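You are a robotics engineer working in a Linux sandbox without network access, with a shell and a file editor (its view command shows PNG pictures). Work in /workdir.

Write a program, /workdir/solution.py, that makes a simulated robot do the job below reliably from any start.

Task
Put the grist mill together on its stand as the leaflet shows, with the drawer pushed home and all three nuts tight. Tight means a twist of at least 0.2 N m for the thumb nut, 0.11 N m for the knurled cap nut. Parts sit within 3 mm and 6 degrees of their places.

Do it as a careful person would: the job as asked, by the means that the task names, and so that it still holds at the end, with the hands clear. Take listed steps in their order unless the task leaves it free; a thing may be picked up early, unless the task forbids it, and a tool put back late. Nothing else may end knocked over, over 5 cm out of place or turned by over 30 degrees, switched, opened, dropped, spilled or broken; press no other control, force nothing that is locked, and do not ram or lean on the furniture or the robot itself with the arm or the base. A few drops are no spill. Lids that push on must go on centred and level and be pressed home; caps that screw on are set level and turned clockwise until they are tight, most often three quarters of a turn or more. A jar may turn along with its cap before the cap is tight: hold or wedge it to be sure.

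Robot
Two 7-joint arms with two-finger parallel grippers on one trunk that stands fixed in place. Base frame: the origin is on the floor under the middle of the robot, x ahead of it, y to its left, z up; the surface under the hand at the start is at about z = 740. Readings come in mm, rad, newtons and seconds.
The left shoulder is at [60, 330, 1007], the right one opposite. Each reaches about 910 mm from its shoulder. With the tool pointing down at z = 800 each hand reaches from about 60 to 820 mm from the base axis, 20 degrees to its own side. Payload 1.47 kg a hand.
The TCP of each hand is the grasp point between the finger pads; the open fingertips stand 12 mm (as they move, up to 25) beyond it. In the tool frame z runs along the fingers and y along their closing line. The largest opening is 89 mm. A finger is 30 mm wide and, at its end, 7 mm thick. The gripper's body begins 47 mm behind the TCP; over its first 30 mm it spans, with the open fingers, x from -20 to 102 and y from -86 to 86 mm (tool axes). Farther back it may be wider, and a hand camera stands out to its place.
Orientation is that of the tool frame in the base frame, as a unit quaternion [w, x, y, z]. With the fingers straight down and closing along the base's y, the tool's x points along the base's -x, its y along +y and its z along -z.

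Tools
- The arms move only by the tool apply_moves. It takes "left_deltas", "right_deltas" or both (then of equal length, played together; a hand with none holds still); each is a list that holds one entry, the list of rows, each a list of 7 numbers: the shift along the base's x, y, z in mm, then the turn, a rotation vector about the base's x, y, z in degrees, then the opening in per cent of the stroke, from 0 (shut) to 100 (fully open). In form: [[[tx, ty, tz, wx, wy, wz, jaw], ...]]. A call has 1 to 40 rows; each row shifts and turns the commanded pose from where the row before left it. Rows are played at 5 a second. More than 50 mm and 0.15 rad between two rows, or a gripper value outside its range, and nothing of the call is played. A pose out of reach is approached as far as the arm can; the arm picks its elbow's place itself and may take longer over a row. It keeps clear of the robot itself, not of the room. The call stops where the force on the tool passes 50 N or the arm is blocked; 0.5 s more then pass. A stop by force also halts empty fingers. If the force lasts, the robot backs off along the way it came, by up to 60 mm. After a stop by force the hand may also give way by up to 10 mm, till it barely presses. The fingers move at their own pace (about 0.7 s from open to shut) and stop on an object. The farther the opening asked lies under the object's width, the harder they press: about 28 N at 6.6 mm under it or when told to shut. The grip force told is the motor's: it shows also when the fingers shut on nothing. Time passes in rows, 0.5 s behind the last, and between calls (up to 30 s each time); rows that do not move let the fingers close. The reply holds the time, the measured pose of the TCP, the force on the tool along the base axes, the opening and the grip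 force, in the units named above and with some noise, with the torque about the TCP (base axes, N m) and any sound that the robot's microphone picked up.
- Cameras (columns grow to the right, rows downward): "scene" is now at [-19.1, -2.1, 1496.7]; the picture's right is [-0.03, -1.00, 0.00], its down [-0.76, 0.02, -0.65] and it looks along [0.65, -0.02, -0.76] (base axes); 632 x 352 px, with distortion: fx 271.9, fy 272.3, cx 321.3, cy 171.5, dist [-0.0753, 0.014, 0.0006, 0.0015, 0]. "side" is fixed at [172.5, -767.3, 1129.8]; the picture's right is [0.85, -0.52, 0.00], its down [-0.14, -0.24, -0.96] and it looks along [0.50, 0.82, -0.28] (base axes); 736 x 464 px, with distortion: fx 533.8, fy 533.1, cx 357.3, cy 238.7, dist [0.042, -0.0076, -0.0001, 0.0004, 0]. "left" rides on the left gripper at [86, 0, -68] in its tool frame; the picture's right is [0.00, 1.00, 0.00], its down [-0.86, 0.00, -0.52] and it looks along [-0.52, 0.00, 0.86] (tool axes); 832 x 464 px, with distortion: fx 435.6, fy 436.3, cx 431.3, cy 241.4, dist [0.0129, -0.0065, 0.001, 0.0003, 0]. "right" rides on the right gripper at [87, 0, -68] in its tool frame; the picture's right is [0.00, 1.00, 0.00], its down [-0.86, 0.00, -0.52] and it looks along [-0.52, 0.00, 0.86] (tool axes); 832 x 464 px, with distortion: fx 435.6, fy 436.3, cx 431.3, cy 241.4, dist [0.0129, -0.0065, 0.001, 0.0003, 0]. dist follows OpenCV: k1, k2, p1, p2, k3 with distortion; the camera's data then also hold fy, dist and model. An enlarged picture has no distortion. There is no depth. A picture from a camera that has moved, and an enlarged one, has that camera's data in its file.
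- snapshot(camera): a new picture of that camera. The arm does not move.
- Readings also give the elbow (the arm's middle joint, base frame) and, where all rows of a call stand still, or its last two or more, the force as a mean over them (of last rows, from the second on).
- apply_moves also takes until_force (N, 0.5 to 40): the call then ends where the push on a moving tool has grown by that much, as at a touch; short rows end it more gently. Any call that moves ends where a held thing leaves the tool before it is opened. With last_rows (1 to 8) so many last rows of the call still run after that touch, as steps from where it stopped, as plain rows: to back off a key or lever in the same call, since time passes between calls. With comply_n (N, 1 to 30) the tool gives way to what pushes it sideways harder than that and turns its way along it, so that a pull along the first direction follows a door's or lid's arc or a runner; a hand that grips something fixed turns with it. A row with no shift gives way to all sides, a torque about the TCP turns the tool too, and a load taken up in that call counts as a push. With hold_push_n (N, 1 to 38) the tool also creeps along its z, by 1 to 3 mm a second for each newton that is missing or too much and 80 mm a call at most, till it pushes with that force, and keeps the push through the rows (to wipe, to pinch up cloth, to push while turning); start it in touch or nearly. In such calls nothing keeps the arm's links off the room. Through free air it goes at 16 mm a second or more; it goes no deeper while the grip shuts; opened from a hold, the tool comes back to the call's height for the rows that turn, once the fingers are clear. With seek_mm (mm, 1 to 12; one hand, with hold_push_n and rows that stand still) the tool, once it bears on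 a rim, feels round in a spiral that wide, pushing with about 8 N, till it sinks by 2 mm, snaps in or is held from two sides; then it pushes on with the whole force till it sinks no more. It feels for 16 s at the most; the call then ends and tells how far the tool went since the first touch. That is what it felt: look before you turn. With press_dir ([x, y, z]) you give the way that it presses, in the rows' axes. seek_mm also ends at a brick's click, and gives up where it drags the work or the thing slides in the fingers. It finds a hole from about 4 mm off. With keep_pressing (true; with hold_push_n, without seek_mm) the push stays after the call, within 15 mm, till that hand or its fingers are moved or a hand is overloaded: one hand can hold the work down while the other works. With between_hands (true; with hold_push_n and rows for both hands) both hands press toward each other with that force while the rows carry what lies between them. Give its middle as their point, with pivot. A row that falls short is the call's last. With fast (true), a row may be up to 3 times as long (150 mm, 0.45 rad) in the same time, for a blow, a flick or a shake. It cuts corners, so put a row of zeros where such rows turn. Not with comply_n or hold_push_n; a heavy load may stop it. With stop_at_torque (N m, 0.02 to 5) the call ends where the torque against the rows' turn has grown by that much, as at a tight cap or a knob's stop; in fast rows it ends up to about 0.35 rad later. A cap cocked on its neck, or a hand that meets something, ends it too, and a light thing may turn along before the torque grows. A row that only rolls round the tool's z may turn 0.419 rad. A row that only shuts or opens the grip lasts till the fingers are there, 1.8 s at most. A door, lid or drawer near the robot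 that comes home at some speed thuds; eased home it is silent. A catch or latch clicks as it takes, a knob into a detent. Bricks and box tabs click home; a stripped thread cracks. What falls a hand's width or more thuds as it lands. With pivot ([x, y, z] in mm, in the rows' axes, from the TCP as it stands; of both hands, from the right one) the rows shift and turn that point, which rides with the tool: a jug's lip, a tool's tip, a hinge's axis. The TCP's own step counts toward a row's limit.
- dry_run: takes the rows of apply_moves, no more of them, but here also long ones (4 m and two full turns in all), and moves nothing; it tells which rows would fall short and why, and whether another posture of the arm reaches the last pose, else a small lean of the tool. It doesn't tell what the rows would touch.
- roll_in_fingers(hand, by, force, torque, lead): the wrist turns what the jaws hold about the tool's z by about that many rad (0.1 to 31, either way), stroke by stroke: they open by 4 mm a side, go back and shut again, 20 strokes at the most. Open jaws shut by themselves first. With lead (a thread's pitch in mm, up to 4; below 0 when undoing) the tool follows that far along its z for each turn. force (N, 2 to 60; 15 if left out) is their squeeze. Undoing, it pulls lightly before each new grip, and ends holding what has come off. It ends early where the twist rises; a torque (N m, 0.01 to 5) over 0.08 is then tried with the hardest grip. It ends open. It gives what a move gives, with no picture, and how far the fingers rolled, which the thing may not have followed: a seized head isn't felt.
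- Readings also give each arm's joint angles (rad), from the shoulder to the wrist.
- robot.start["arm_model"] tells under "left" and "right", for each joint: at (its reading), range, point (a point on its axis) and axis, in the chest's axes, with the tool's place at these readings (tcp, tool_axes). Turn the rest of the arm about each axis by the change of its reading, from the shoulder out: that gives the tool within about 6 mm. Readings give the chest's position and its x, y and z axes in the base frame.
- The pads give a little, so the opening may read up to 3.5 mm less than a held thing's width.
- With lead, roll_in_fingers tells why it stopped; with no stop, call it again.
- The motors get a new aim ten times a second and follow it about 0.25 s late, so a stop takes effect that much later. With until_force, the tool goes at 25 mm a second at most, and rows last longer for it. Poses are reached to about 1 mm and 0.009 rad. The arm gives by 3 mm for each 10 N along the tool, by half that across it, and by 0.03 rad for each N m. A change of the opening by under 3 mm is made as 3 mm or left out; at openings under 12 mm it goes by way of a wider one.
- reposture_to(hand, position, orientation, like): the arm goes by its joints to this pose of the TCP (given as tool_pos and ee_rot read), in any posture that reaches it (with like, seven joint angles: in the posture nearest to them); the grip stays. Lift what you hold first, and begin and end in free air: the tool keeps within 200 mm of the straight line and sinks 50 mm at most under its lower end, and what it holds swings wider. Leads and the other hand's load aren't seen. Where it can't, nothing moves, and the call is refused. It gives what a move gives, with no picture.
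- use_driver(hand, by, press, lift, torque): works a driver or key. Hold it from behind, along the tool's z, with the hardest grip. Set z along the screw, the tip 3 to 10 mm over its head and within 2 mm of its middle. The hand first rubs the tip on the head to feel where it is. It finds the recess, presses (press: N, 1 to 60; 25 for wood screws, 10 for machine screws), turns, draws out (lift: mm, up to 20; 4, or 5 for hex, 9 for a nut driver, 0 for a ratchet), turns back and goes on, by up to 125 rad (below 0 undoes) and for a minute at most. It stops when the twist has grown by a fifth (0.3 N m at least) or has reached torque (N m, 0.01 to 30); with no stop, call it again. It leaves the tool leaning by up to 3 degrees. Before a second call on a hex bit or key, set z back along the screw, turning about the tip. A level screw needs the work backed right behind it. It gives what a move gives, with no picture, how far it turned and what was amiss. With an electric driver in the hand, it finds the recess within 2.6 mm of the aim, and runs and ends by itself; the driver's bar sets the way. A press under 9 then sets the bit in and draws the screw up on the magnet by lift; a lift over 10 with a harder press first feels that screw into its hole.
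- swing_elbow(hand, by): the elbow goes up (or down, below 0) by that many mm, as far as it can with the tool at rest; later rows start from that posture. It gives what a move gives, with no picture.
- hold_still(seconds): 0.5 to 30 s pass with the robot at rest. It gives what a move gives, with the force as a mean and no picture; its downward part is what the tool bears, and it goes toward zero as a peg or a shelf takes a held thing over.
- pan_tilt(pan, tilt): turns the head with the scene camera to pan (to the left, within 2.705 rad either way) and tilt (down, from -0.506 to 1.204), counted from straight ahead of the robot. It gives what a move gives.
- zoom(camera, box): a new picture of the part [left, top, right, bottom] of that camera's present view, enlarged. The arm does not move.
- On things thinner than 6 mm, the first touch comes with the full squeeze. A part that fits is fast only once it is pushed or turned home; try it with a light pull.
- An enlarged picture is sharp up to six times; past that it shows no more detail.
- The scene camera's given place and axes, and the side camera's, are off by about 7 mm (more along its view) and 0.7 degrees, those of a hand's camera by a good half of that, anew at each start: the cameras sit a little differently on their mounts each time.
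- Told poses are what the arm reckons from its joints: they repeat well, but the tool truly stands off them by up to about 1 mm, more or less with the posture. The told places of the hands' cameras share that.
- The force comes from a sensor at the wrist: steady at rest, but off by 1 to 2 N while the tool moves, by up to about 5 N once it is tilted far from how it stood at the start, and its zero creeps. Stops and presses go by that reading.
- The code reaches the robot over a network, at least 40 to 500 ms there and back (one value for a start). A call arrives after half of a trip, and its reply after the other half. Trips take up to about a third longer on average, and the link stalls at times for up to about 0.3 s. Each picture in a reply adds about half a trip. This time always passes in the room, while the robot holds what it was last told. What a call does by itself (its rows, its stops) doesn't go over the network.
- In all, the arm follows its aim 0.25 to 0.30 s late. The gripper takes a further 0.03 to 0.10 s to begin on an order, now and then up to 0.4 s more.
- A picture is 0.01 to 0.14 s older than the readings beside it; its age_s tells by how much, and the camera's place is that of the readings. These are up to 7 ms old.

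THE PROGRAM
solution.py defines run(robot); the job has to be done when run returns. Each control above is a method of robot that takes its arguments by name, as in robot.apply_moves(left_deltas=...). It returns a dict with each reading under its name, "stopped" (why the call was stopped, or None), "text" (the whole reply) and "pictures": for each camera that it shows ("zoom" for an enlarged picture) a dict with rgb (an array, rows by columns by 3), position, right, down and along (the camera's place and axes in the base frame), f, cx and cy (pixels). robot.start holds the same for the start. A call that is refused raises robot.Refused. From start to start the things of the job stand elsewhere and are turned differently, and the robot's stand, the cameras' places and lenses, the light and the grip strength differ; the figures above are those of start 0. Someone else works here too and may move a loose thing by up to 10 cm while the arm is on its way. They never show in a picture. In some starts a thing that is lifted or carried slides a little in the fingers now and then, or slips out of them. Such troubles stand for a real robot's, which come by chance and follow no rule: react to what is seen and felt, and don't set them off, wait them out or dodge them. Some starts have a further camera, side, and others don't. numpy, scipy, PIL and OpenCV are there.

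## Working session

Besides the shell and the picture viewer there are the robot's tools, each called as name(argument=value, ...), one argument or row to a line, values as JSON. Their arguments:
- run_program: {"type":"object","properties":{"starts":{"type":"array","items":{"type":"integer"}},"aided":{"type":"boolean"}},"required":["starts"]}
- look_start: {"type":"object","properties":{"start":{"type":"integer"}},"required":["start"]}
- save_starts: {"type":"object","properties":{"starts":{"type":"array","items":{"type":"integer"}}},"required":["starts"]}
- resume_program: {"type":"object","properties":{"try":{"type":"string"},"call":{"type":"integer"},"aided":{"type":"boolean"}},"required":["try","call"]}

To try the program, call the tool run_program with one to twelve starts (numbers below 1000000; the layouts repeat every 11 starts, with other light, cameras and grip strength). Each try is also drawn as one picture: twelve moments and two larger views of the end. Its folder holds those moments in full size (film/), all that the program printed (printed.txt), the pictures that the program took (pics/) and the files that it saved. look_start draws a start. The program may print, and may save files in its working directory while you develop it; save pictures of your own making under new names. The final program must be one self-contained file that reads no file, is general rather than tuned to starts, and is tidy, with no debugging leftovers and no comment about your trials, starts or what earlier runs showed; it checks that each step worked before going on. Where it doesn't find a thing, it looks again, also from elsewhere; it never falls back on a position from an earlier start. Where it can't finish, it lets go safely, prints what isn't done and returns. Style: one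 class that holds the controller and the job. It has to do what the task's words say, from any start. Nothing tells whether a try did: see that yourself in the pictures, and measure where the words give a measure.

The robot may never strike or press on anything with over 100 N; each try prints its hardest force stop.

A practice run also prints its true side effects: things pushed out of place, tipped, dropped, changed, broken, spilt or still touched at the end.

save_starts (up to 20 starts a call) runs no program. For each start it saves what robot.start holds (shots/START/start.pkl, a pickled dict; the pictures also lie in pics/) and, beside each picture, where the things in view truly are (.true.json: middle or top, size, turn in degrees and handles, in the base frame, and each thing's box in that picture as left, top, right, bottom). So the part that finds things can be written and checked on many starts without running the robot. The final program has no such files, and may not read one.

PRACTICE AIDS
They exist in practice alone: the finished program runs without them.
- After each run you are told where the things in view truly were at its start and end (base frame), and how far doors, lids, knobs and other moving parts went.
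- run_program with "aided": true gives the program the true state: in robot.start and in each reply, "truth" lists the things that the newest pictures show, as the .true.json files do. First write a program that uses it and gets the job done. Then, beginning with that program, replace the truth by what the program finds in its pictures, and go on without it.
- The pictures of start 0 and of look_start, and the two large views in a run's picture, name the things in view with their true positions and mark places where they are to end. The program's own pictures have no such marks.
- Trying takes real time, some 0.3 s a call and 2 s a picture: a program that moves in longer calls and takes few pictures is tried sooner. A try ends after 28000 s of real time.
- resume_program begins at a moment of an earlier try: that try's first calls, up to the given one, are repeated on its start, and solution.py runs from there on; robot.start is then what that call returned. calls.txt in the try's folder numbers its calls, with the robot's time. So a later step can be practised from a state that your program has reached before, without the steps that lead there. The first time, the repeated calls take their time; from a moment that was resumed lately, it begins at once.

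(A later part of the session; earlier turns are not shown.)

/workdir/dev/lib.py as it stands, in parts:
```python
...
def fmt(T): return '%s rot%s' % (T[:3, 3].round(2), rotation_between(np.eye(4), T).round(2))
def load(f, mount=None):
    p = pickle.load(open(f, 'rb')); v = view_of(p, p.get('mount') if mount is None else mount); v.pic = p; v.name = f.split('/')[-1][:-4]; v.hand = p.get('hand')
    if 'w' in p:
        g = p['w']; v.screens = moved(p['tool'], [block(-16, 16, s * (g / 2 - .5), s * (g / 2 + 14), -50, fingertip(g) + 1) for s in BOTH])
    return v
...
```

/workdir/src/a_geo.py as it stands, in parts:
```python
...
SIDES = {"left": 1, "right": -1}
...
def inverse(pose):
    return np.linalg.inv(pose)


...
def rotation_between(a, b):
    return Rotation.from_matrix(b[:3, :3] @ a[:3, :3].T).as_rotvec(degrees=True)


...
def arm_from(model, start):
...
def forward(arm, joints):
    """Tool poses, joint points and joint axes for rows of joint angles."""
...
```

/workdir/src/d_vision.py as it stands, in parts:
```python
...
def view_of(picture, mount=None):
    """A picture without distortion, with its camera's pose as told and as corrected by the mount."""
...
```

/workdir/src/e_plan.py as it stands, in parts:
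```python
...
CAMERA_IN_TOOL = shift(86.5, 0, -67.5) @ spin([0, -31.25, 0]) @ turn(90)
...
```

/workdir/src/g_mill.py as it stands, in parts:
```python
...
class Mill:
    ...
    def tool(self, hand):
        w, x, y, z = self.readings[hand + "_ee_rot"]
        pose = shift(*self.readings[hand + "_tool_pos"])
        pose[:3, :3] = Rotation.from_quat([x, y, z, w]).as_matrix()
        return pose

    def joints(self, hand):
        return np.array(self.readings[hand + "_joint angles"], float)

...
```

```bash
cd /workdir; cat src/e_plan.py src/g_mill.py
```

```text
# ---------------------------------------------------------------- the hand's shape and the room it needs

FULL_OPENING = 89.0
CAMERA_IN_TOOL = shift(86.5, 0, -67.5) @ spin([0, -31.25, 0]) @ turn(90)
MARGINS = (0, 2, 4, 7, 11, 16, 24)
MAP_CORNER, MAP_SIZE = np.array([100, -950]), (1100, 1750)
LINK_RADIUS = 55


def fingertip(width):
    """How far the fingertips stand beyond the TCP."""
    return math.sqrt(55 ** 2 - (width / 2 - 8.5) ** 2) - 29.6


def fingers(width, tip):
    half = width / 2
    return [block(-15, 15, s * half, s * (half + thick), tip - back, tip - front)
            for s in BOTH for thick, front, back in ((7, 0, 10), (13, 10, 40))]


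def hand_body(width):
    tip, half = fingertip(width), width / 2
    links = [block(-across, across, s * inner, s * outer, tip - back, tip - front) for s in BOTH
             for across, inner, outer, front, back in ((15, half + 4, half + 24, 37, 72), (8, half + 20, half + 40, 48, 85),
                                                       (8, 45, half + 50, 58, 105))]
    return links + [block(-23, 30, -52, 52, -80, -47), block(-37, 37, -52, 52, -150, -80), tube(-260, -150, 42),
                    block(-56, -32, -17, 17, -120, -83), block(82, 112, -14, 14, -98, -66),
                    block(36, 62, -7, 7, -128, -102), block(62, 90, -7, 7, -112, -86)]


@functools.lru_cache(maxsize=None)
def hand_points(width, shut_to):
    """Points on the hand; the fourth column is 0 for those that may come close to what lies under them."""
    return np.vstack([np.insert(skin(fingers(width, fingertip(shut_to)), 6), 3, 0, 1),
                      np.insert(skin(hand_body(width), 11), 3, 1, 1)])


def grip_pose(grip, lean):
    """The tool in the part's frame, with the middle of the pads' lowest stretch on the grip's point."""
    sin, cos = math.sin(math.radians(abs(lean))), math.cos(math.radians(lean))
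    rise = grip.point[2] - grip.floor
    across = min(30, rise / max(sin, 1e-9)) / 2
    on_pad = shift(np.sign(lean) * (15 - across), 0, fingertip(grip.width) - (rise - across * sin) / cos)
    return shift(*grip.point) @ hand_down(grip.yaw, lean) @ inverse(on_pad)


def terrain(solids):
    """Maps of the height of the solids over the table, widened by each margin and by the arm's links."""
    heights = np.zeros(MAP_SIZE, np.uint8)
    skins = [(skin([solid], 5 if solid.radii is not None else 1e3), solid) for solid in solids]
    for points, solid in sorted(skins, key=lambda pair: pair[0][:, 2].max()):
        top = int(np.clip(points[:, 2].max() - TABLE + 0.3, 0, 255))
        corners = np.round((points[:, :2] - MAP_CORNER)[:, ::-1]).astype(np.int32)
        if solid.radii is not None and solid.radii[1].min() > 20 and solid.pose[2, 2] > 0.99:
            outer, inner = solid.radii[0].max(), solid.radii[1].min()
            centre = np.round((solid.pose[:2, 3] - MAP_CORNER)[::-1]).astype(int)
            cv2.circle(heights, tuple(map(int, centre)), round((outer + inner) / 2), top, round(outer - inner))
        else:
            cv2.fillConvexPoly(heights, cv2.convexHull(corners), top)
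    maps = [heights]
    for growth in np.diff(MARGINS):
        maps.append(cv2.dilate(maps[-1], cv2.getStructuringElement(cv2.MORPH_ELLIPSE, (2 * growth + 1,) * 2)))
    return maps + [cv2.dilate(maps[-1], np.ones((2 * (LINK_RADIUS - MARGINS[-1]) + 1,) * 2, np.uint8))]


def map_cells(points):
    x, y = (np.clip(points[..., k] - MAP_CORNER[k] + 0.5, 0, MAP_SIZE[k] - 1).astype(int) for k in (0, 1))
    return x * MAP_SIZE[1] + y


def hand_clearance(maps, wall, tools, points):
    """For each tool pose, the widest margin that its points keep from the terrain and the wall; -1 if they touch."""
    world = points[:, :3] @ tools[:, :3, :3].transpose(0, 2, 1) + tools[:, None, :3, 3]
    cells, height, beside = map_cells(world), world[..., 2] - TABLE, wall - 8 - world[..., 1].max(1)
    clearance = np.full(len(tools), -1)
    for margin, heights in zip(MARGINS, maps):
        clearance[(height - margin * points[:, 3] > heights.ravel()[cells]).all(1) & (beside > margin)] = margin
    return clearance


def arm_clearance(maps, wall, arm, joints):
    """For each row of joint angles, how far the elbow, forearm and wrist stay from the terrain and the wall."""
    _, points, axes = forward(arm, joints)
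    elbow, wrist = points[:, 3], points[:, 5]
    centres = np.stack([point + side * reach * axis for side in BOTH for point, axis, reach in (
        (elbow, axes[:, 3], 55), ((elbow + wrist) / 2, axes[:, 3], 30), (wrist, axes[:, 5], 42))], 1)
    above = centres[..., 2] - TABLE - maps[-1].ravel()[map_cells(centres)]
    return np.minimum(above, wall - centres[..., 1]).min(1) - LINK_RADIUS


def posture_cost(joints):
    """How near the arm is to being stretched out or to the end of its wrist roll."""
    roll = np.abs(joints[:, 6])
    return 10 * np.maximum(0.8 - joints[:, 3], 0) + 4 * np.maximum(roll - 2.6, 0) + np.where(roll > 2.96, np.inf, 0)


def clearance_cost(clearance):
    return np.where(clearance < 2, np.inf, np.interp(clearance, (2, 4, 7, 11, 16), (9, 4, 1.5, 0.4, 0)))


# ---------------------------------------------------------------- the robot and the job

LEANS = (0, -10, 10, -20, 20, -30, 30, -37, -42, 37, -48, 43, -55)
HOVER = 60.0
ON_TABLE = np.array([3, 3, 0, 0, 0, 3.0])


class Mill:
    def __init__(self, robot):
        self.robot = robot
        self.readings = robot.start
        self.arms = {hand: arm_from(robot.start["arm_model"][hand], robot.start) for hand in SIDES}
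        self.mounts = {hand: np.eye(4) for hand in SIDES}
        self.jaws = {hand: FULL_OPENING for hand in SIDES}
        self.held = {hand: None for hand in SIDES}
        self.stand = None
        self.fixtures = []
        self.loose = []
        self.fitted = {}

    # ------------------------------------------------------------ readings and motion

    def call(self, control, **arguments):
        reply = getattr(self.robot, control)(**arguments)
        if "left_tool_pos" in reply:
            self.readings = reply
        return reply

    def tool(self, hand):
        w, x, y, z = self.readings[hand + "_ee_rot"]
        pose = shift(*self.readings[hand + "_tool_pos"])
        pose[:3, :3] = Rotation.from_quat([x, y, z, w]).as_matrix()
        return pose

    def joints(self, hand):
        return np.array(self.readings[hand + "_joint angles"], float)

    def opening(self, hand):
        return self.readings[hand + "_gripper_width"]

    def force(self, hand):
        return np.array(self.readings[hand + "_ft_force"], float)

    def play(self, hand, rows, **options):
        """Play rows of shifts and turns with the jaws as last set; returns why the call stopped, if it did."""
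        jaw = 100 * self.jaws[hand] / FULL_OPENING
        rows = [[*map(float, row), jaw] for row in rows]
        return self.call("apply_moves", **{hand + "_deltas": [rows]}, **options)["stopped"]

    def move(self, hand, target, stride=20.0, **options):
        now = self.tool(hand)
        way = np.r_[target[:3, 3] - now[:3, 3], rotation_between(now, target)]
        count = min(40, math.ceil(max(np.linalg.norm(way[:3]) / stride, np.linalg.norm(way[3:]) / 7, 1)))
        return self.play(hand, [way / count] * count, **options)

    def rise(self, hand, height, **options):
        return self.move(hand, shift(z=height) @ self.tool(hand), **options)

    def settle(self, hand, target, point):
        """Go to a pose and correct until a point, given in the tool's frame, is right over its place."""
        for _ in range(4):
            self.move(hand, target)
            error = carry(self.tool(hand), point) - carry(target, point)
            if math.hypot(*error[:2]) < 0.3 and np.linalg.norm(rotation_between(self.tool(hand), target)) < 0.4:
                return

    def set_jaws(self, hand, width):
        self.jaws[hand] = float(np.clip(width, 0, FULL_OPENING))
        self.play(hand, [np.zeros(6)])

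    def wall(self):
        return self.stand[1, 3] + WALL

    def solids(self, without=None):
        things = [part for part in self.loose + list(self.fitted.values()) if part is not without]
        return (moved(self.stand, STAND.solids + FURNITURE) + self.fixtures
                + [solid for part in things for solid in moved(part.pose, part.kind.solids)])

    def route(self, hand, goal):
        """Postures by way of which the arm gets to the goal with the most room for the least travel."""
        arm, start, load = self.arms[hand], self.joints(hand), self.held[hand]
        maps = terrain(self.solids() + [block(0, 1300, -1000, 900, TABLE, TABLE + 30)])
        points = hand_points(*[min(FULL_OPENING, round(self.opening(hand)))] * 2)
        if load:
            points = np.vstack([points, np.insert(skin(moved(load.in_hand, load.kind.solids), 8), 3, 1, 1)])

        def cost(a, b):
            ends = forward(arm, [a, b])[0]
            length = np.linalg.norm(ends[0, :3, 3] - ends[1, :3, 3]) + 90 * np.abs(a - b).max()
            path = np.linspace(a, b, int(length / 18) + 3)[1:-1]
            room = np.minimum(hand_clearance(maps, self.wall(), forward(arm, path)[0], points),
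                              arm_clearance(maps, self.wall(), arm, path))
            return 100 + length + np.interp(room, (-1, *MARGINS), (1e5, 1e4, 900, 400, 150, 50, 10, 0)).sum()

        def lifted(joints):
            tool = forward(arm, joints)[0][0]
            inward = (arm.points[0] - tool[:3, 3]) * [1, 1, 0]
            poses = np.array([shift(*(share * inward)) @ shift(z=up) @ tool for share, up in (
                (0, 50), (0, 120), (0, 200), (0.15, 40), (0.15, 150), (0.3, 240))])
            found, reached = solve(arm, poses, [joints] * len(poses))
            return list(found[reached & (np.abs(found[:, 6]) < 3)])

        direct = cost(start, goal)
        if direct < 1000:
            return [goal]
        firsts = [(0, [])] + [(cost(start, via), [via]) for via in lifted(start)]
        lasts = [(0, [])] + [(cost(via, goal), [via]) for via in lifted(goal)]
        total, vias = min(((a + b + cost((first or [start])[0], (last or [goal])[0]), first + last)
                           for a, first in firsts for b, last in lasts), key=lambda way: way[0])
        if total > 3e4:
            raise RuntimeError("there is no clear way for the arm")
        return vias + [goal]

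    def reposture(self, hand, joints, splits=2):
        tool = forward(self.arms[hand], joints)[0][0]
        x, y, z, w = Rotation.from_matrix(tool[:3, :3]).as_quat().tolist()
        try:
            stopped = self.call("reposture_to", hand=hand, position=tool[:3, 3].tolist(), orientation=[w, x, y, z],
                                like=joints.tolist())["stopped"]
        except self.robot.Refused as refusal:
            if not splits:
                raise RuntimeError(f"the arm can't go there ({refusal})")
            self.reposture(hand, (self.joints(hand) + joints) / 2, splits - 1)
            return self.reposture(hand, joints, splits - 1)
        if stopped:
            raise RuntimeError(stopped)

    def travel(self, hand, goal):
        for joints in self.route(hand, goal):
            self.reposture(hand, joints)

    def park(self, hand):
        rest = postures(self.arms[hand], shift(400, SIDES[hand] * 330, 1090) @ hand_down(180, -20))[0][0]
        if np.abs(self.joints(hand) - rest).max() > 0.3:
            self.travel(hand, rest)

    def take_turn(self, hand):
        """Send the other arm out of the way."""
        self.park("left" if hand == "right" else "right")

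    # ------------------------------------------------------------ planning

    def best_stance(self, hand, maps, tools, points, lift):
        """Of some tool poses, the one with the most room and the easiest reach from a posture that far above it."""
        arm, best = self.arms[hand], Record(cost=np.inf)
        costs = clearance_cost(hand_clearance(maps, self.wall(), tools, points))
        free = np.flatnonzero(np.isfinite(costs))
        for swivel in (0, 0.5, -0.5, 1.0, -1.0) if len(free) else ():
            if best.cost <= costs.min() + abs(swivel):
                break
            high, reached = postures(arm, shift(z=lift) @ tools[free], swivel)
            low, also = solve(arm, tools[free], high, 12)
            room = np.minimum(*(arm_clearance(maps, self.wall(), arm, joints) for joints in (high, low)))
            total = (costs[free] + np.maximum(posture_cost(high), posture_cost(low)) + abs(swivel)
                     + clearance_cost((room - 8) / 2) + np.where(reached & also, 0, np.inf))
            k = total.argmin()
            if total[k] < best.cost:
                best = Record(cost=total[k], index=free[k], joints=high[k])
        return best

    def plan(self, part, goal, lift, leans=LEANS, hands=SIDES):
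        """The best hand and grip to carry a part to a goal, which it enters from that far above; None if none does."""
        maps, kind, best = terrain(self.solids(part)), part.kind, None
        turns = np.array([turn(angle) for angle in range(0, 360, kind.period or 15)])
        for lean, grip in itertools.product(leans, kind.grips):
            base = abs(lean) / 12 + (lean > 0)
            if best and base > best.cost:
                continue
            pose, width = grip_pose(grip, lean), min(FULL_OPENING, round(grip.width + 14))
            points = hand_points(width, grip.width)
            if distance(kind.solids, carry(pose, points[:, :3])).min() < 0.3:
                continue
            for hand in hands:
                pick = self.best_stance(hand, maps, part.pose @ turns @ pose, points, HOVER)
                if not np.isfinite(pick.cost):
                    continue
                put = self.best_stance(hand, maps, goal @ turns @ pose, points, lift)
                cost = base + pick.cost + put.cost
                if cost < (best.cost if best else np.inf):
                    best = Record(cost=cost, hand=hand, part=part, grip=grip, pose=pose, width=width, lean=lean,
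                                  pick=pick.joints, turn=turns[pick.index], put=put.joints, goal=goal @ turns[put.index])
        return best

    # ------------------------------------------------------------ looking

    def look(self, hand, point=None, radius=None):
        """A picture from a hand's camera, enlarged round a point if one is given."""
        if point is None:
            picture = self.call("snapshot", camera=hand)["pictures"][hand]
        else:
            lens = self.robot.start["pictures"][hand]
            size = np.array(lens["rgb"].shape[1::-1])
            x, y, z = carry(inverse(self.tool(hand) @ CAMERA_IN_TOOL @ self.mounts[hand]), point)
            half = size / size[1] * np.clip(lens["f"] * radius / z, size[1] / 12, size[1] / 2 - 1)
            middle = np.clip([lens["cx"] + lens["f"] * x / z, lens["cy"] + lens["f"] * y / z], half, size - half)
            box = np.r_[middle - half, middle + half].astype(int).tolist()
            picture = self.call("zoom", camera=hand, box=box)["pictures"]["zoom"]
        view = view_of(picture, self.mounts[hand])
        gap = self.opening(hand)
        view.screens = moved(self.tool(hand), [block(-16, 16, s * (gap / 2 - 0.5), s * (gap / 2 + 14), -50,
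                                                     fingertip(gap) + 1) for s in BOTH])
        return view
```

```bash
cd /workdir; cat dev/build.sh dev/wrap.py dev/exp1.py dev/exp2.py dev/lib.py
```

```text
#!/bin/bash
cd /workdir; cat src/[a-g]_*.py "$@" > ${OUT:-solution.py}


import pickle, time, os
np.set_printoptions(precision=2, suppress=True, linewidth=200)


class Dev(Mill):
    n = 0
    verbose = True

    def call(self, control, **a):
        try:
            r = Mill.call(self, control, **a)
        except self.robot.Refused as e:
            print('REFUSED', control, e); raise
        self.n += 1
        h = a.get('hand') or a.get('camera') or ('left' if 'left_deltas' in a else 'right')
        if control in ('snapshot', 'zoom'):
            self.last_picture = list(r['pictures'].values())[0]
            if 'truth' in r: self.truth = r['truth']
            print('#%d %s %s' % (self.n, control, h))
        elif self.verbose:
            rows = a.get(h + '_deltas', [[]])[0]
            opts = {k: v for k, v in a.items() if 'deltas' not in k and k not in ('hand', 'position', 'orientation', 'like')}
            print('#%d t%.0f %s %s%s %s -> %s w%.1f F%s M%s el%s j7 %.2f %s' % (self.n, r['time_s'], control[:5], h[0], np.sum(rows, 0)[:6].round(1) if rows else '', opts or '', r[h + '_tool_pos'], r[h + '_gripper_width'], r[h + '_ft_force'], r[h + '_moment'], np.round(r[h + '_elbow'][1]), r[h + '_joint angles'][6], r['stopped'] or ''))
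            extra = [l for l in r['text'].split('\n') if not l.startswith(('left_', 'right_', 'time_s', 'chest', 'head', 'stopped')) and l.strip()]
            if extra: print('     TEXT', extra)
        return r

    def keep(self, name, hand, **more):
        pickle.dump(dict(self.last_picture, hand=hand, tool=self.tool(hand), w=self.opening(hand), mount=self.mounts[hand], stand=self.stand, **more), open('%03d_%s.pkl' % (self.n, name.replace(' ', '_')), 'wb'))


KNOWN = [(DRAWER,569.2,255.5,0,-69.7),(SIEVE,719.8,437.9,0,0),(BUSH,494.7,-315.7,0,0),(BUSH,771.5,-145.5,0,0),(SPINDLE,732.3,-344.8,8,5.7),(CONE,554.2,-318.6,0,-1.6),(WORM,482.1,-73.5,0,37.8),
 (HOUSING,681.5,131.1,0,6.2),(RING,455.5,190.3,0,7.6),(HOPPER,693.1,265,0,0),(SLEEVE,726.2,-285.1,8,0),(SLEEVE,721,-235.4,8,0),(BAR,671.2,-300.7,16,-84.3),(NUT,538.2,-87.3,0,0),(NUT,879.5,-283.5,0,0),(CRANK,462.3,48.4,0,78.8),(CAP,493.7,-225.5,0,0)]

def setup(m):
    m.stand = upright(628.75,-29.4,797.8)
    m.mounts = {'left': nudge([-0.29,-1.26,8.89,0.12,0.19,0.25]), 'right': nudge([-0.35,2.23,-3.46,-0.15,-0.15,-0.14])}
    m.loose = [Record(kind=k, pose=upright(x,y,TABLE+z,a)) for k,x,y,z,a in KNOWN]
    m.fixtures = moved(upright(671.4,-300.6,TABLE,-84.3), RACK)


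def fmt(T): return '%s rot%s' % (T[:3, 3].round(2), rotation_between(np.eye(4), T).round(2))

class X(Dev):
    def measure(m, hand, part, name):
        pts = skin(moved(part.pose, part.kind.solids), 10); mid = (pts.max(0) + pts.min(0)) / 2
        view = m.look(hand, mid, np.linalg.norm(pts - mid, axis=1).max() + 8)
        pose = search(view, part.kind, [part.pose], 5)
        fit = refine(view, part.kind, pose, ON_TABLE * [1, 1, 1, 1, 1, part.kind.period > 0])
        print('  measure', name, fmt(inverse(part.pose) @ fit.pose), 'score %.2f' % fit.score)
        m.keep(name, hand, pose=fit.pose)
        return fit

    def in_hand_fit(m, hand, name):
        load = m.held[hand]; tool = m.tool(hand); pose = tool @ load.in_hand
        pts = skin(moved(pose, load.kind.solids), 10); mid = (pts.max(0) + pts.min(0)) / 2
        view = m.look(hand, mid, np.linalg.norm(pts - mid, axis=1).max() + 8)
        frame = tool.copy(); frame[:3, 3] = carry(pose, load.grip.point)
        fit = refine(view, load.kind, pose, np.array([1.5, .5, 1.5, .5, 2, .5]), frame)
        print('  in hand', name, getattr(fit, 'values', None), 'score %.2f' % fit.score)
        m.keep(name, hand, pose=pose, frame=frame)
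        return fit

    def pick(m, plan, name):
        hand, part = plan.hand, plan.part
        print('PLAN', name, hand, 'lean', plan.lean, 'cost %.1f' % plan.cost)
        m.take_turn(hand); m.set_jaws(hand, plan.width); m.travel(hand, plan.pick)
        part.pose = part.pose @ plan.turn
        part.pose = m.measure(hand, part, name + '_pre').pose
        target = part.pose @ plan.pose; point = carry(inverse(plan.pose), plan.grip.point)
        m.settle(hand, shift(z=40) @ target, point)
        m.move(hand, target, 10, until_force=6)
        m.settle(hand, target, point)
        m.set_jaws(hand, 0)
        in_hand = inverse(m.tool(hand)) @ part.pose
        print('  off centre', carry(in_hand, plan.grip.point) - point)
        in_hand[1, 3] -= carry(in_hand, plan.grip.point)[1]
        m.loose = [p for p in m.loose if p is not part]
        m.held[hand] = Record(kind=part.kind, in_hand=in_hand, grip=plan.grip)
        m.in_hand_fit(hand, name + '_shut')
        m.rise(hand, HOVER)

    def stand_fit(m, hand, name):
        view = m.look(hand); load = m.held[hand]
        view.screens += moved(m.tool(hand) @ load.in_hand, load.kind.solids) + [s for p in m.fitted.values() for s in moved(p.pose, p.kind.solids)]
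        fit = refine(view, STAND, m.stand, np.array([1, 1, .5, .1, .1, .1]))
        print('  stand', getattr(fit, 'values', None), 'score %.2f' % fit.score, len(fit.points))
        m.keep(name + '_stand', hand, pose=m.tool(hand) @ load.in_hand)

    def above(m, plan, st):
        hand = plan.hand; load = m.held[hand]
        m.travel(hand, plan.put)
        seat = plan.goal @ inverse(st.short); point = load.in_hand[:3, 3]
        at = lambda h: shift(z=h) @ seat @ inverse(load.in_hand)
        m.in_hand_fit(hand, st.name + '_held'); m.stand_fit(hand, st.name)
        if st.free > st.snug + 5:
            m.settle(hand, at(st.free + 4), point); m.move(hand, at(st.snug + 4), 10, until_force=6)
        m.settle(hand, at(st.snug + 3), point)
        return seat, at

    def height(m, hand, seat):
        d = inverse(seat) @ m.tool(hand) @ m.held[hand].in_hand; print('  HEIGHT', fmt(d)); return d[2, 3]

    def let_go(m, hand, st, seat, up):
        load = m.held[hand]
        m.set_jaws(hand, load.grip.width + 5); m.held[hand] = None
        m.fitted[st.name] = Record(kind=st.kind, pose=seat)
        m.rise(hand, 12); m.set_jaws(hand, load.grip.width + 14); m.rise(hand, up)
        m.measure(hand, m.fitted[st.name], st.name + '_after')
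        print('  TRUTH', [(t['name'], t['centre'], t['yaw'], t['tilt'], t['foot_top_z']) for t in m.truth if abs(t['centre'][0] - 629) < 30 and abs(t['centre'][1] + 29) < 80][-20:])

    def best(m, st, **k):
        goal = m.stand @ st.seat @ st.short
        plans = [m.plan(p, goal, st.free + 15 - st.short[2, 3] if st.free else 60, **k) for p in m.loose if p.kind is st.kind]
        return min([p for p in plans if p], key=lambda p: p.cost)

    def drawer(m):
        st = LEAFLET[0]; plan = m.best(st); hand = plan.hand; m.pick(plan, 'drawer'); load = m.held[hand]
        seat = m.stand @ st.seat; at = lambda x, z: seat @ shift(x, 0, z) @ inverse(load.in_hand)
        m.travel(hand, solve(m.arms[hand], at(-108, 50)[None], [plan.put])[0][0])
        m.settle(hand, at(-103, 1.2), carry(load.in_hand, [47, 0, 0]))
        m.in_hand_fit(hand, 'drawer_held'); m.stand_fit(hand, 'drawer')
        m.move(hand, at(-48, 1.2), 8, until_force=8); m.height(hand, seat)
        m.set_jaws(hand, 15); m.held[hand] = None; m.rise(hand, 50)
        m.set_jaws(hand, 0)
        push = lambda x, z: seat @ shift(-67 - 15 + x, 0, 14 + 25 + z) @ hand_down(0)
        m.move(hand, push(-60, 50)); m.move(hand, push(-60, 0))
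        m.move(hand, push(10, 0), 5, until_force=12); print('  pushed to', fmt(inverse(push(0, 0)) @ m.tool(hand)))
        m.move(hand, push(15, 0), 2, until_force=15); print('  pushed to', fmt(inverse(push(0, 0)) @ m.tool(hand)))
        m.move(hand, push(-15, 0)); m.rise(hand, 70)
        m.fitted['drawer'] = Record(kind=DRAWER, pose=seat); m.look(hand); m.keep('drawer_after', hand)
        print('  TRUTH', [t for t in m.truth if 'drawer' in t['name']])

    def drop_in(m, st):
        plan = m.best(st); hand = plan.hand; m.pick(plan, st.name)
        seat, at = m.above(plan, st); end = st.short[2, 3] if st.short[2, 3] > 5 else -4
        m.move(hand, at(end), 5, until_force=7); h = m.height(hand, seat)
        if h > max(end, 0) + 1.5:
            m.look(hand); m.keep(st.name + '_stuck', hand)
            m.play(hand, [np.zeros(6)] * 3, hold_push_n=10, seek_mm=3, press_dir=[0, 0, -1]); h = m.height(hand, seat)
            if h > max(end, 0) + 1.5:
                m.rise(hand, end - h, stride=5, until_force=7); h = m.height(hand, seat)
        m.call('hold_still', seconds=0.5)
        m.let_go(hand, st, seat, st.free + 5)

def run(robot):
    m = X(robot); setup(m)
    m.drawer()
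    for st in LEAFLET[1:6]: m.drop_in(st)
import glob, sys, pickle, time, json, os, re
for f in sorted(glob.glob('/workdir/src/[a-g]_*.py')): exec(compile(open(f).read(), f, 'exec'))
from PIL import Image
np.set_printoptions(precision=2, suppress=True, linewidth=200)
def fmt(T): return '%s rot%s' % (T[:3, 3].round(2), rotation_between(np.eye(4), T).round(2))
def load(f, mount=None):
    p = pickle.load(open(f, 'rb')); v = view_of(p, p.get('mount') if mount is None else mount); v.pic = p; v.name = f.split('/')[-1][:-4]; v.hand = p.get('hand')
    if 'w' in p:
        g = p['w']; v.screens = moved(p['tool'], [block(-16, 16, s * (g / 2 - .5), s * (g / 2 + 14), -50, fingertip(g) + 1) for s in BOTH])
    return v
def overlay(v, items, crop=None, size=None, colours=((0,255,0),(255,0,255),(0,200,255))):
    im = v.rgb.astype(float); im = (255 * np.clip(im / np.percentile(im, 99), 0, 1) ** 0.7).astype(np.uint8).copy()
    P = [visible_edges(v, m, pose)[1] for m, pose in items]; A = np.array([[1., 0, 0], [0, 1, 0]])
    if crop:
        px = np.vstack(P) if P else []
        c, r = ((px.max(0) + px.min(0)) / 2, (px.max(0) - px.min(0)).max() / 2 * 1.15 + 20) if len(px) else (np.array(im.shape[1::-1]) / 2, 232)
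        k = crop / 2 / r; A = np.array([[k, 0, crop / 2 - c[0] * k], [0, k, crop / 2 - c[1] * k]]); size = (crop, crop)
    elif size: A = A * size[0] / im.shape[1]
    if size:
        if A[0,0] < .8: im = cv2.GaussianBlur(im, (0,0), .4 / A[0,0])
        im = cv2.warpAffine(im, A, size, flags=cv2.INTER_LINEAR)
    for i, px in enumerate(P):
        for p in px @ A[:, :2].T + A[:, 2]: cv2.circle(im, (int(p[0] * 16), int(p[1] * 16)), 12, colours[i % len(colours)], -1, cv2.LINE_AA, 4)
    im = np.rot90(im, 2).copy(); cv2.putText(im, getattr(v, 'name', ''), (4, 14), 0, 0.45, (255, 255, 0), 1)
    return im
def sheet(ims, cols, out='/workdir/v/a.png'):
    H = max(i.shape[0] for i in ims); W = max(i.shape[1] for i in ims)
    ims = [np.pad(i, ((0, H - i.shape[0]), (0, W - i.shape[1]), (0, 0))) for i in ims]
    while len(ims) % cols: ims.append(ims[0] * 0)
    Image.fromarray(np.vstack([np.hstack(ims[i:i + cols]) for i in range(0, len(ims), cols)])).save(out)
KINDS = dict(drawer=DRAWER, sieve=SIEVE, bush=BUSH, spindle=SPINDLE, cone=CONE, worm=WORM, housing=HOUSING, ring=RING, hopper=HOPPER, sleeve=SLEEVE, bar=BAR, cap=CAP, nut=NUT, crank=CRANK)
def kind_of(name): return next(k for n, k in KINDS.items() if n in name)
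```

```bash
cd /workdir; ls runs/009_start0 | head -80; cat runs/009_start0/calls.txt | head -20; cat shots/0/*.true.json | head -c 6000; ls shots/0 shots/0/pics
```

```text
004_drawer_pre.pkl
015_drawer_shut.pkl
023_drawer_held.pkl
024_drawer_stand.pkl
035_drawer_after.pkl
039_sieve_ring_pre.pkl
050_sieve_ring_shut.pkl
054_sieve_ring_held.pkl
055_sieve_ring_stand.pkl
066_sieve_ring_after.pkl
070_lower_bush_pre.pkl
080_lower_bush_shut.pkl
084_lower_bush_held.pkl
085_lower_bush_stand.pkl
094_lower_bush_after.pkl
098_spindle_pre.pkl
109_spindle_shut.pkl
114_spindle_held.pkl
115_spindle_stand.pkl
126_spindle_after.pkl
131_cone_burr_pre.pkl
141_cone_burr_shut.pkl
145_cone_burr_held.pkl
146_cone_burr_stand.pkl
159_cone_burr_after.pkl
162_feed_worm_pre.pkl
173_feed_worm_shut.pkl
calls.txt
film
film.png
pics
printed.txt
solution.py
1 4.6 s reposture_to
2 6.5 s apply_moves
3 12.9 s reposture_to
4 13.4 s zoom
5 15.1 s apply_moves
6 16.3 s apply_moves
7 17.6 s apply_moves
8 19.0 s apply_moves
9 21.7 s apply_moves
10 23.0 s apply_moves
11 24.3 s apply_moves
12 25.6 s apply_moves
13 26.9 s apply_moves
14 28.4 s apply_moves
15 29.0 s zoom
16 30.9 s apply_moves
17 37.5 s reposture_to
18 39.1 s reposture_to
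19 40.8 s apply_moves
20 42.0 s apply_moves
shots/0:
pics
start.pkl

shots/0/pics:
000_left.json
000_left.png
000_left.true.json
000_right.json
000_right.png
000_right.true.json
000_scene.json
000_scene.png
000_scene.true.json
000_side.json
000_side.png
000_side.true.jsoncat: 'shots/0/*.true.json': No such file or directory
```

View /workdir/start0/pics/000_scene.png

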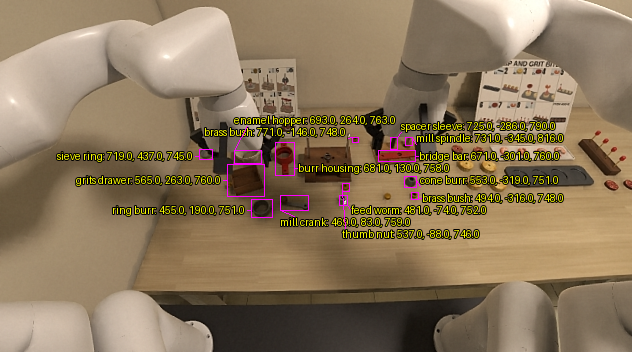

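View /workdir/start0/pics/000_side.png

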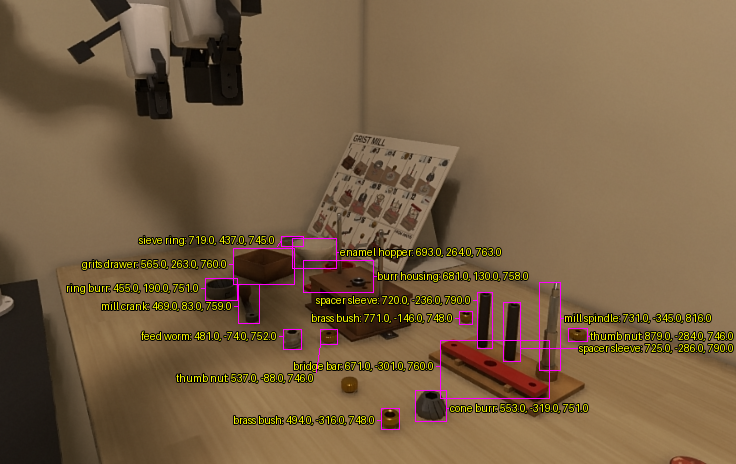

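```bash
cd /workdir; cat > /tmp/a.py <<'E'
exec(open('/workdir/dev/lib.py').read())
for hand in SIDES:
    rows=[]
    for f in sorted(glob.glob('runs/009_start0/*.pkl')):
        v=load(f)
        if v.hand!=hand: continue
        rows.append((v.name,v.pic['tool'],v.told))
    A=np.vstack([np.hstack([T[:3,:3],np.eye(3)]) for n,T,C in rows]); y=np.concatenate([C[:3,3]-T[:3,3] for n,T,C in rows])
    s=np.linalg.lstsq(A,y,rcond=None)[0]; print(hand,s)
    for (n,T,C),r in zip(rows,(A@s-y).reshape(-1,3)): print('  ',n,T[:3,3].round(0),'res',r, fmt(inverse(CAMERA_IN_TOOL)@inverse(T)@C))
E
python3 /tmp/a.py; python3 -c "
import pickle
s=pickle.load(open('/workdir/shots/0/start.pkl','rb'))
print(s.keys()); print(s['text'])
for k,p in s['pictures'].items(): print(k,{a:b for a,b in p.items() if a!='rgb'})
"
```

```text
left [ 86.3    0.06 -67.67  -0.54  -1.25   0.7 ]
   004_drawer_pre [522. 265. 844.] res [-0.22 -0.07 -0.24] [-0.66  1.6  -0.34] rot[0.04 0.03 0.1 ]
   015_drawer_shut [522. 263. 785.] res [0.09 0.04 0.13] [-0.99  1.41 -0.02] rot[ 0.14  0.03 -0.03]
   023_drawer_held [496. -71. 794.] res [ 0.16 -0.33  0.27] [-0.87 -0.11 -0.78] rot[ 0.16 -0.05 -0.05]
   024_drawer_stand [496. -71. 794.] res [ 0.26 -0.53  0.17] [-0.66 -0.15 -0.91] rot[ 0.19 -0.02 -0.04]
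   035_drawer_after [532. -27. 856.] res [-0.08  0.43 -0.02] [-1.62  0.24 -0.9 ] rot[ 0.07 -0.    0.03]
   039_sieve_ring_pre [719. 438. 823.] res [-0.23  0.23 -0.04] [-1.39  1.05 -0.42] rot[ 0.11 -0.1   0.11]
   050_sieve_ring_shut [720. 438. 764.] res [0.05 0.29 0.37] [-1.58  0.66 -0.18] rot[ 0.1   0.03 -0.1 ]
   054_sieve_ring_held [629. -30. 843.] res [ 0.01  0.03 -0.28] [-0.11 -0.42 -1.6 ] rot[ 0.11  0.01 -0.02]
   055_sieve_ring_stand [629. -30. 843.] res [ 0.01  0.03 -0.28] [-0.11 -0.42 -1.6 ] rot[ 0.11  0.01 -0.02]
   066_sieve_ring_after [627. -30. 841.] res [-0.24  0.23 -0.17] [-0.42 -0.5  -1.54] rot[ 0.15 -0.14  0.01]
   131_cone_burr_pre [ 550. -312.  828.] res [ 0.19 -0.3   0.03] [ 1.15 -0.4  -0.54] rot[ 0.21 -0.01 -0.  ]
   141_cone_burr_shut [ 548. -314.  768.] res [0.35 0.14 0.04] [ 1.49 -0.71 -0.45] rot[ 0.22 -0.03  0.06]
   145_cone_burr_held [622. -29. 978.] res [-0.1   0.09 -0.1 ] [ 1.4   0.45 -0.94] rot[0.08 0.06 0.05]
   146_cone_burr_stand [622. -29. 978.] res [-0.1   0.09 -0.2 ] [ 1.4   0.42 -1.03] rot[0.09 0.06 0.05]
   159_cone_burr_after [621. -28. 978.] res [-0.29 -0.3  -0.17] [ 1.    0.24 -0.96] rot[ 0.27  0.1  -0.05]
   162_feed_worm_pre [476. -78. 830.] res [ 0.01 -0.19  0.1 ] [ 0.55  1.13 -0.93] rot[0.03 0.   0.03]
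   173_feed_worm_shut [473. -80. 770.] res [0.12 0.13 0.37] [ 0.73  1.48 -0.76] rot[ 0.19  0.04 -0.09]
right [ 86.14   0.01 -83.48   0.1    0.36 -16.16]
   070_lower_bush_pre [ 495. -315.  835.] res [0.66 0.04 0.  ] [-0.03  0.74  0.66] rot[ 0.3  -0.11  0.01]
   080_lower_bush_shut [ 494. -315.  775.] res [-0.62 -0.03  0.22] [-0.69 -0.27  0.3 ] rot[ 0.21 -0.01  0.06]
   084_lower_bush_held [629. -29. 858.] res [ 0.14  0.12 -0.36] [0.13 0.55 0.11] rot[ 0.11 -0.09  0.  ]
   085_lower_bush_stand [629. -29. 858.] res [ 0.24  0.22 -0.36] [0.17 0.43 0.04] rot[ 0.13 -0.08  0.01]
   094_lower_bush_after [628. -29. 860.] res [0.11 0.05 0.09] [0.09 0.45 0.58] rot[ 0.04 -0.08  0.04]
   098_spindle_pre [ 732. -344.  903.] res [-0.33  0.13  0.13] [-0.32  0.46  0.64] rot[ 0.13 -0.04 -0.05]
   109_spindle_shut [ 732. -344.  842.] res [-0.25  0.12  0.03] [-0.34  0.51  0.54] rot[ 0.21  0.01 -0.09]
   114_spindle_held [629. -29. 925.] res [ 0.12 -0.03  0.39] [0.18 0.3  0.84] rot[ 0.09 -0.16 -0.04]
   115_spindle_stand [629. -29. 925.] res [ 0.12 -0.03  0.39] [0.18 0.3  0.84] rot[ 0.06 -0.18 -0.05]
   126_spindle_after [629. -29. 920.] res [-0.2  -0.6  -0.53] [0.06 1.36 0.41] rot[ 0.11 -0.03 -0.1 ]
dict_keys(['stopped', 'text', 'time_s', 'left_tool_pos', 'left_ee_rot', 'left_ft_force', 'left_moment', 'left_gripper_width', 'left_grip_force', 'left_joint angles', 'left_elbow', 'right_tool_pos', 'right_ee_rot', 'right_ft_force', 'right_moment', 'right_gripper_width', 'right_grip_force', 'right_joint angles', 'right_elbow', 'chest position', 'chest axes', 'head pan, tilt', 'pictures', 'arm_model'])
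time_s: 0.0
left_tool_pos: [359.2, 157.0, 1087.2]
left_ee_rot: [0.001, 0.0, 1.0, 0.0]
left_ft_force: [0.0, 0.0, 0.0]
left_moment: [0.0, 0.0, 0.0]
left_gripper_width: 89.0
left_grip_force: 0.0
left_joint angles: [0.986, -0.485, -0.349, 2.124, -0.162, 1.477, -2.452]
left_elbow: [24.0, 418.0, 1288.9]
right_tool_pos: [356.9, -161.2, 1118.6]
right_ee_rot: [0.0, 0.0, 1.0, 0.0]
right_ft_force: [0.0, 0.0, 0.0]
right_moment: [0.0, 0.0, 0.0]
right_gripper_width: 89.0
right_grip_force: 0.0
right_joint angles: [1.134, -0.51, -0.442, 2.028, -0.209, 1.58, -2.402]
right_elbow: [37.0, -431.2, 1285.9]
chest position: [0.1, 0.2, 1007.0]
chest axes: [[1.0, 0.0, 0.0], [0.0, 1.0, 0.0], [0.0, 0.0, 1.0]]
head pan, tilt: [-0.024, 0.862]
scene {'position': array([ -19.1,   -2.1, 1496.7]), 'right': array([-0.0251, -0.9997,  0.    ]), 'down': array([-0.7591,  0.0191, -0.6507]), 'along': array([ 0.6505, -0.0164, -0.7593]), 'f': 271.9, 'cx': 321.3, 'cy': 171.5, 'fy': 272.3, 'dist': array([-0.0753,  0.014 ,  0.0006,  0.0015,  0.    ]), 'model': 'radial', 'age_s': 0.029}
right {'position': array([ 270.3, -160.5, 1185.4]), 'right': array([-0.e+00,  1.e+00,  1.e-04]), 'down': array([ 0.8552, -0.    ,  0.5182]), 'along': array([ 0.5182,  0.    , -0.8552]), 'f': 435.6, 'cx': 431.3, 'cy': 241.4, 'fy': 436.3, 'dist': array([ 0.0129, -0.0065,  0.001 ,  0.0003,  0.    ]), 'model': 'radial', 'age_s': 0.042}
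left {'position': array([ 271.9,  155.9, 1154.9]), 'right': array([-2.0e-04,  1.0e+00, -1.4e-03]), 'down': array([0.8547, 0.0009, 0.519 ]), 'along': array([ 0.5191, -0.0011, -0.8547]), 'f': 435.6, 'cx': 431.3, 'cy': 241.4, 'fy': 436.3, 'dist': array([ 0.0129, -0.0065,  0.001 ,  0.0003,  0.    ]), 'model': 'radial', 'age_s': 0.045}
side {'position': array([ 172.5, -767.3, 1129.8]), 'right': array([ 0.8521, -0.5234,  0.    ]), 'down': array([-0.1448, -0.2358, -0.961 ]), 'along': array([ 0.5029,  0.8189, -0.2767]), 'f': 533.8, 'cx': 357.3, 'cy': 238.7, 'fy': 533.1, 'dist': array([ 0.042 , -0.0076, -0.0001,  0.0004,  0.    ]), 'model': 'radial', 'age_s': 0.065}
```

```bash
cd /workdir; cat > /tmp/a.py <<'E'
exec(open('/workdir/dev/lib.py').read())
out={h:[] for h in SIDES}
for f in sorted(glob.glob('shots/*/start.pkl')):
    s=pickle.load(open(f,'rb')); m=Mill.__new__(Mill); m.readings=s
    line=f.split('/')[1].ljust(5)
    for h in SIDES:
        v=view_of(s['pictures'][h]); T=m.tool(h)
        arm=arm_from(s['arm_model'][h],s); F=forward(arm,m.joints(h))[0][0]
        d=inverse(T)@v.told
        out[h].append(np.r_[d[:3,3],rotation_between(CAMERA_IN_TOOL,d)])
        line+=' | %s %s fk %s'%(d[:3,3].round(1),rotation_between(CAMERA_IN_TOOL,d).round(2),(inverse(T)@F)[:3,3].round(1))
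    print(line)
for h in SIDES: print(np.mean(out[h],0),np.std(out[h],0))
E
python3 /tmp/a.py; cat runs/009_start0/printed.txt | grep -E "TRUTH|stand|in hand|measure" | cut -c1-420 | head -50
```

```text
0     | [ 87.2  -1.1 -67.9] [ 0.08  0.09 -0.01] fk [-0.1  0.4 -0. ] | [ 86.6   0.7 -66.8] [-0.    0.04 -0.  ] fk [ 0.1  0.  -0. ]
1     | [ 86.9  -1.1 -68. ] [ 0.02  0.02 -0.01] fk [-0.8  0.5  0.2] | [ 86.4   0.9 -67.3] [ 0.1   0.06 -0.02] fk [-0.7  0.1 -0.1]
10    | [ 85.8  -0.1 -68. ] [0.02 0.1  0.  ] fk [-0.2  0.   0.1] | [ 87.   -0.2 -67.2] [ 0.03  0.11 -0.01] fk [-0.  -0.1 -0. ]
1004  | [ 86.1  -0.6 -68. ] [ 0.01  0.12 -0.  ] fk [-0.1  0.   0.5] | [ 87.    0.4 -67.1] [0.   0.09 0.02] fk [ 0.  -0.  -0.1]
14    | [ 87.3   1.  -67.8] [ 0.03  0.07 -0.05] fk [ 0.3 -0.1  0.4] | [ 86.5  -0.4 -67.1] [-0.03  0.08 -0.08] fk [0.5 0.1 0.9]
15    | [ 87.6  -0.8 -68. ] [-0.02  0.1  -0.02] fk [-0.4  0.3  0.2] | [ 86.1   0.4 -67.2] [-0.    0.07 -0.06] fk [ 0.1 -0.5 -0.4]
2     | [ 87.6   0.1 -67.9] [0.02 0.2  0.03] fk [-0.1 -0.   0.5] | [ 85.8  -0.2 -67. ] [ 0.05  0.11 -0.03] fk [ 0.   0.2 -0.2]
25    | [ 86.7  -1.2 -68.2] [-0.07  0.15  0.05] fk [-0.4  0.4 -0.1] | [ 86.5   0.5 -66.9] [-0.06  0.13  0.02] fk [ 0.1 -0.6  0.1]
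3     | [ 87.7   0.5 -68.2] [-0.04  0.05 -0.03] fk [-0.3 -0.  -0.4] | [ 85.7   0.  -66.9] [-0.04  0.07 -0.02] fk [-0.3  0.3 -0.2]
36    | [ 85.8   0.9 -68.2] [ 0.05  0.18 -0.07] fk [-0.5 -0.1 -0.3] | [ 87.1  -0.3 -67.2] [ 0.05  0.18 -0.09] fk [-0.1 -0.4  0.4]
4     | [ 87.6   0.3 -68.1] [-0.01  0.19 -0.03] fk [-0.2  0.4 -0.1] | [ 85.6  -0.2 -67. ] [-0.01  0.12 -0.01] fk [-0.   0.6  0. ]
5     | [ 87.6   0.5 -67.6] [-0.05  0.13  0.05] fk [-0.2 -0.5 -0.6] | [ 86.1  -0.3 -67.4] [-0.06  0.19  0.04] fk [ 0.4 -0.2  0.3]
6     | [ 86.9  -0.9 -68. ] [-0.02  0.05 -0.04] fk [-0.3  0.7  0.4] | [ 86.3   0.6 -67. ] [-0.03  0.04 -0.03] fk [-0.4 -0.4 -0.1]
7     | [ 87.5   0.5 -67.8] [-0.08  0.01 -0.02] fk [ 0.1  0.  -0.2] | [ 86.1  -0.8 -67.6] [-0.11  0.1  -0.02] fk [ 0.1 -0.4 -0.3]
8     | [ 87.3  -0.6 -68. ] [ 0.13  0.02 -0.  ] fk [ 0.2  0.1 -0.4] | [ 85.9   0.3 -67.3] [0.07 0.   0.05] fk [-0.  -0.  -0.3]
9     | [ 85.1   0.2 -68. ] [0.03 0.09 0.11] fk [-0.1  0.1 -0.6] | [ 87.2  -0.2 -66.8] [-0.01  0.08  0.11] fk [0.1 0.1 0.3]
[ 86.91  -0.15 -67.97   0.     0.1   -0.  ] [0.78 0.72 0.15 0.05 0.06 0.04]
[ 86.36   0.08 -67.11  -0.     0.09  -0.01] [0.49 0.46 0.21 0.05 0.05 0.05]
  measure drawer_pre [ 1.46 -0.71  0.  ] rot[-0.   -0.   -0.07] score 0.73
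  in hand drawer_shut [-1.01  0.55  0.46 -0.21 -0.82 -0.28] score 0.64
  in hand drawer_held [-0.35 -0.32  0.41 -0.5  -1.56  0.1 ] score 0.27
  stand None score 0.00 0
#30 t56 apply l[  0.4   0.5 -50.    0.1   0.5   0. ]  -> [486.7, -31.4, 818.3] w0.0 F[-0.7, 1.3, 3.1] M[-0.03, 0.0, 0.02] el216.0 j7 -2.45 stopped in row 3 (left hand): the force on the tool passed its limit at 58 N (the readings are from after the stop); the commanded pose is now the measured one
  TRUTH [{'name': 'grits drawer', 'centre': [516.0, -37.0, 776.0], 'size': [85.0, 115.0, 40.0], 'yaw': -90.0, 'tilt': 14, 'foot_top_z': [746.0, 805.0]}]
  measure sieve ring_pre [ 0.43 -0.18  0.  ] rot[ 0. -0. -0.] score 0.83
  in hand sieve ring_shut [ 0.48  0.18 -0.28 -0.32  0.25  0.  ] score 0.82
  in hand sieve ring_held [-0.87 -0.06  0.33  0.   -0.25 -0.  ] score 0.33
  stand [-2.07 -0.76 -0.39 -0.06  0.01 -0.02] score 0.88 147
  measure sieve ring_after [-2.02  1.04  0.  ] rot[ 0. -0. -0.] score 0.73
  TRUTH [('sieve ring', [628.0, -31.0, 803.0], 174.0, 0, [798.0, 809.0])]
  measure lower bush_pre [ 0.51 -0.25  0.  ] rot[ 0. -0. -0.] score 0.87
  in hand lower bush_shut [ 0.12 -0.92 -0.33  0.32 -0.23  0.  ] score 0.80
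  in hand lower bush_held [-0.6  -0.24 -1.16  0.39 -0.39  0.  ] score 0.82
  stand [ 0.25  0.52  0.1  -0.13 -0.03 -0.03] score 0.85 170
  measure lower bush_after [1.   0.25 0.  ] rot[ 0. -0. -0.] score 0.77
  TRUTH [('sieve ring', [629.0, -30.0, 803.0], 174.0, 0, [798.0, 809.0]), ('brass bush', [628.0, -30.0, 806.0], -132.0, 0, [798.0, 814.0])]
  measure spindle_pre [0.48 0.09 0.  ] rot[-0.    0.    0.55] score 0.77
  in hand spindle_shut [-0.22 -0.44 -0.41 -0.03  0.36  0.33] score 0.85
  in hand spindle_held [-0.2  -0.63 -0.22 -0.37 -0.02  0.44] score 0.82
  stand [ 0.39  0.47 -0.13 -0.12  0.    0.  ] score 0.84 141
  measure spindle_after [ 0.54  0.1  -0.  ] rot[-0.   -0.   -0.47] score 0.75
  TRUTH [('sieve ring', [629.0, -30.0, 803.0], 174.0, 0, [798.0, 809.0]), ('brass bush', [628.0, -30.0, 806.0], -131.0, 0, [798.0, 814.0]), ('mill spindle', [628.0, -30.0, 867.0], -91.0, 0, [799.0, 935.0])]
  measure cone burr_pre [-0.95  3.3  -0.  ] rot[-0.    0.   -0.18] score 0.64
  in hand cone burr_shut [0.15 1.4  0.05 0.24 1.43 0.35] score 0.33
  in hand cone burr_held [-0.04 -0.23  0.64 -0.04  1.79 -0.02] score 0.22
  stand [-1.21 -0.6  -0.41  0.06  0.05 -0.17] score 0.54 63
  measure cone burr_after [0.76 3.7  0.  ] rot[0.   0.   0.27] score 0.45
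  TRUTH [('sieve ring', [629.0, -30.0, 803.0], 174.0, 0, [798.0, 809.0]), ('brass bush', [628.0, -30.0, 806.0], -130.0, 0, [798.0, 814.0]), ('mill spindle', [628.0, -30.0, 867.0], -90.0, 0, [799.0, 935.0]), ('cone burr', [629.0, -29.0, 829.0], -149.0, 0, [818.0, 840.0])]
  measure feed worm_pre [-3.94  2.53  0.  ] rot[ 0.   -0.   -0.14] score 0.12
  in hand feed worm_shut [ 0.45 -0.29 -0.24 -0.03  0.61 -0.02] score 0.15
#174 t311 apply l[ 0.  0. 60.  0.  0.  0.]  -> [461.5, -85.5, 795.1] w25.3 F[-13.7, -2.0, 5.6] M[-0.06, 0.01, 0.26] el116.0 j7 2.23 stopped in row 3 (left hand): the force on the tool passed its limit at 55 N (the readings are from after the stop); the commanded pose is now the measured one
#175 t313 repos l  -> [500.6, -61.0, 860.1] w0.0 F[6.0, 6.9, 5.0] M[-0.67, 0.68, -0.06] el162.0 j7 2.07 stopped (left hand): the force on the tool passed its limit at 68 N (the readings are from after the stop); the commanded pose is now the measured one
RuntimeError: stopped (left hand): the force on the tool passed its limit at 68 N (the readings are from after the stop); the commanded pose is now the measured one
```

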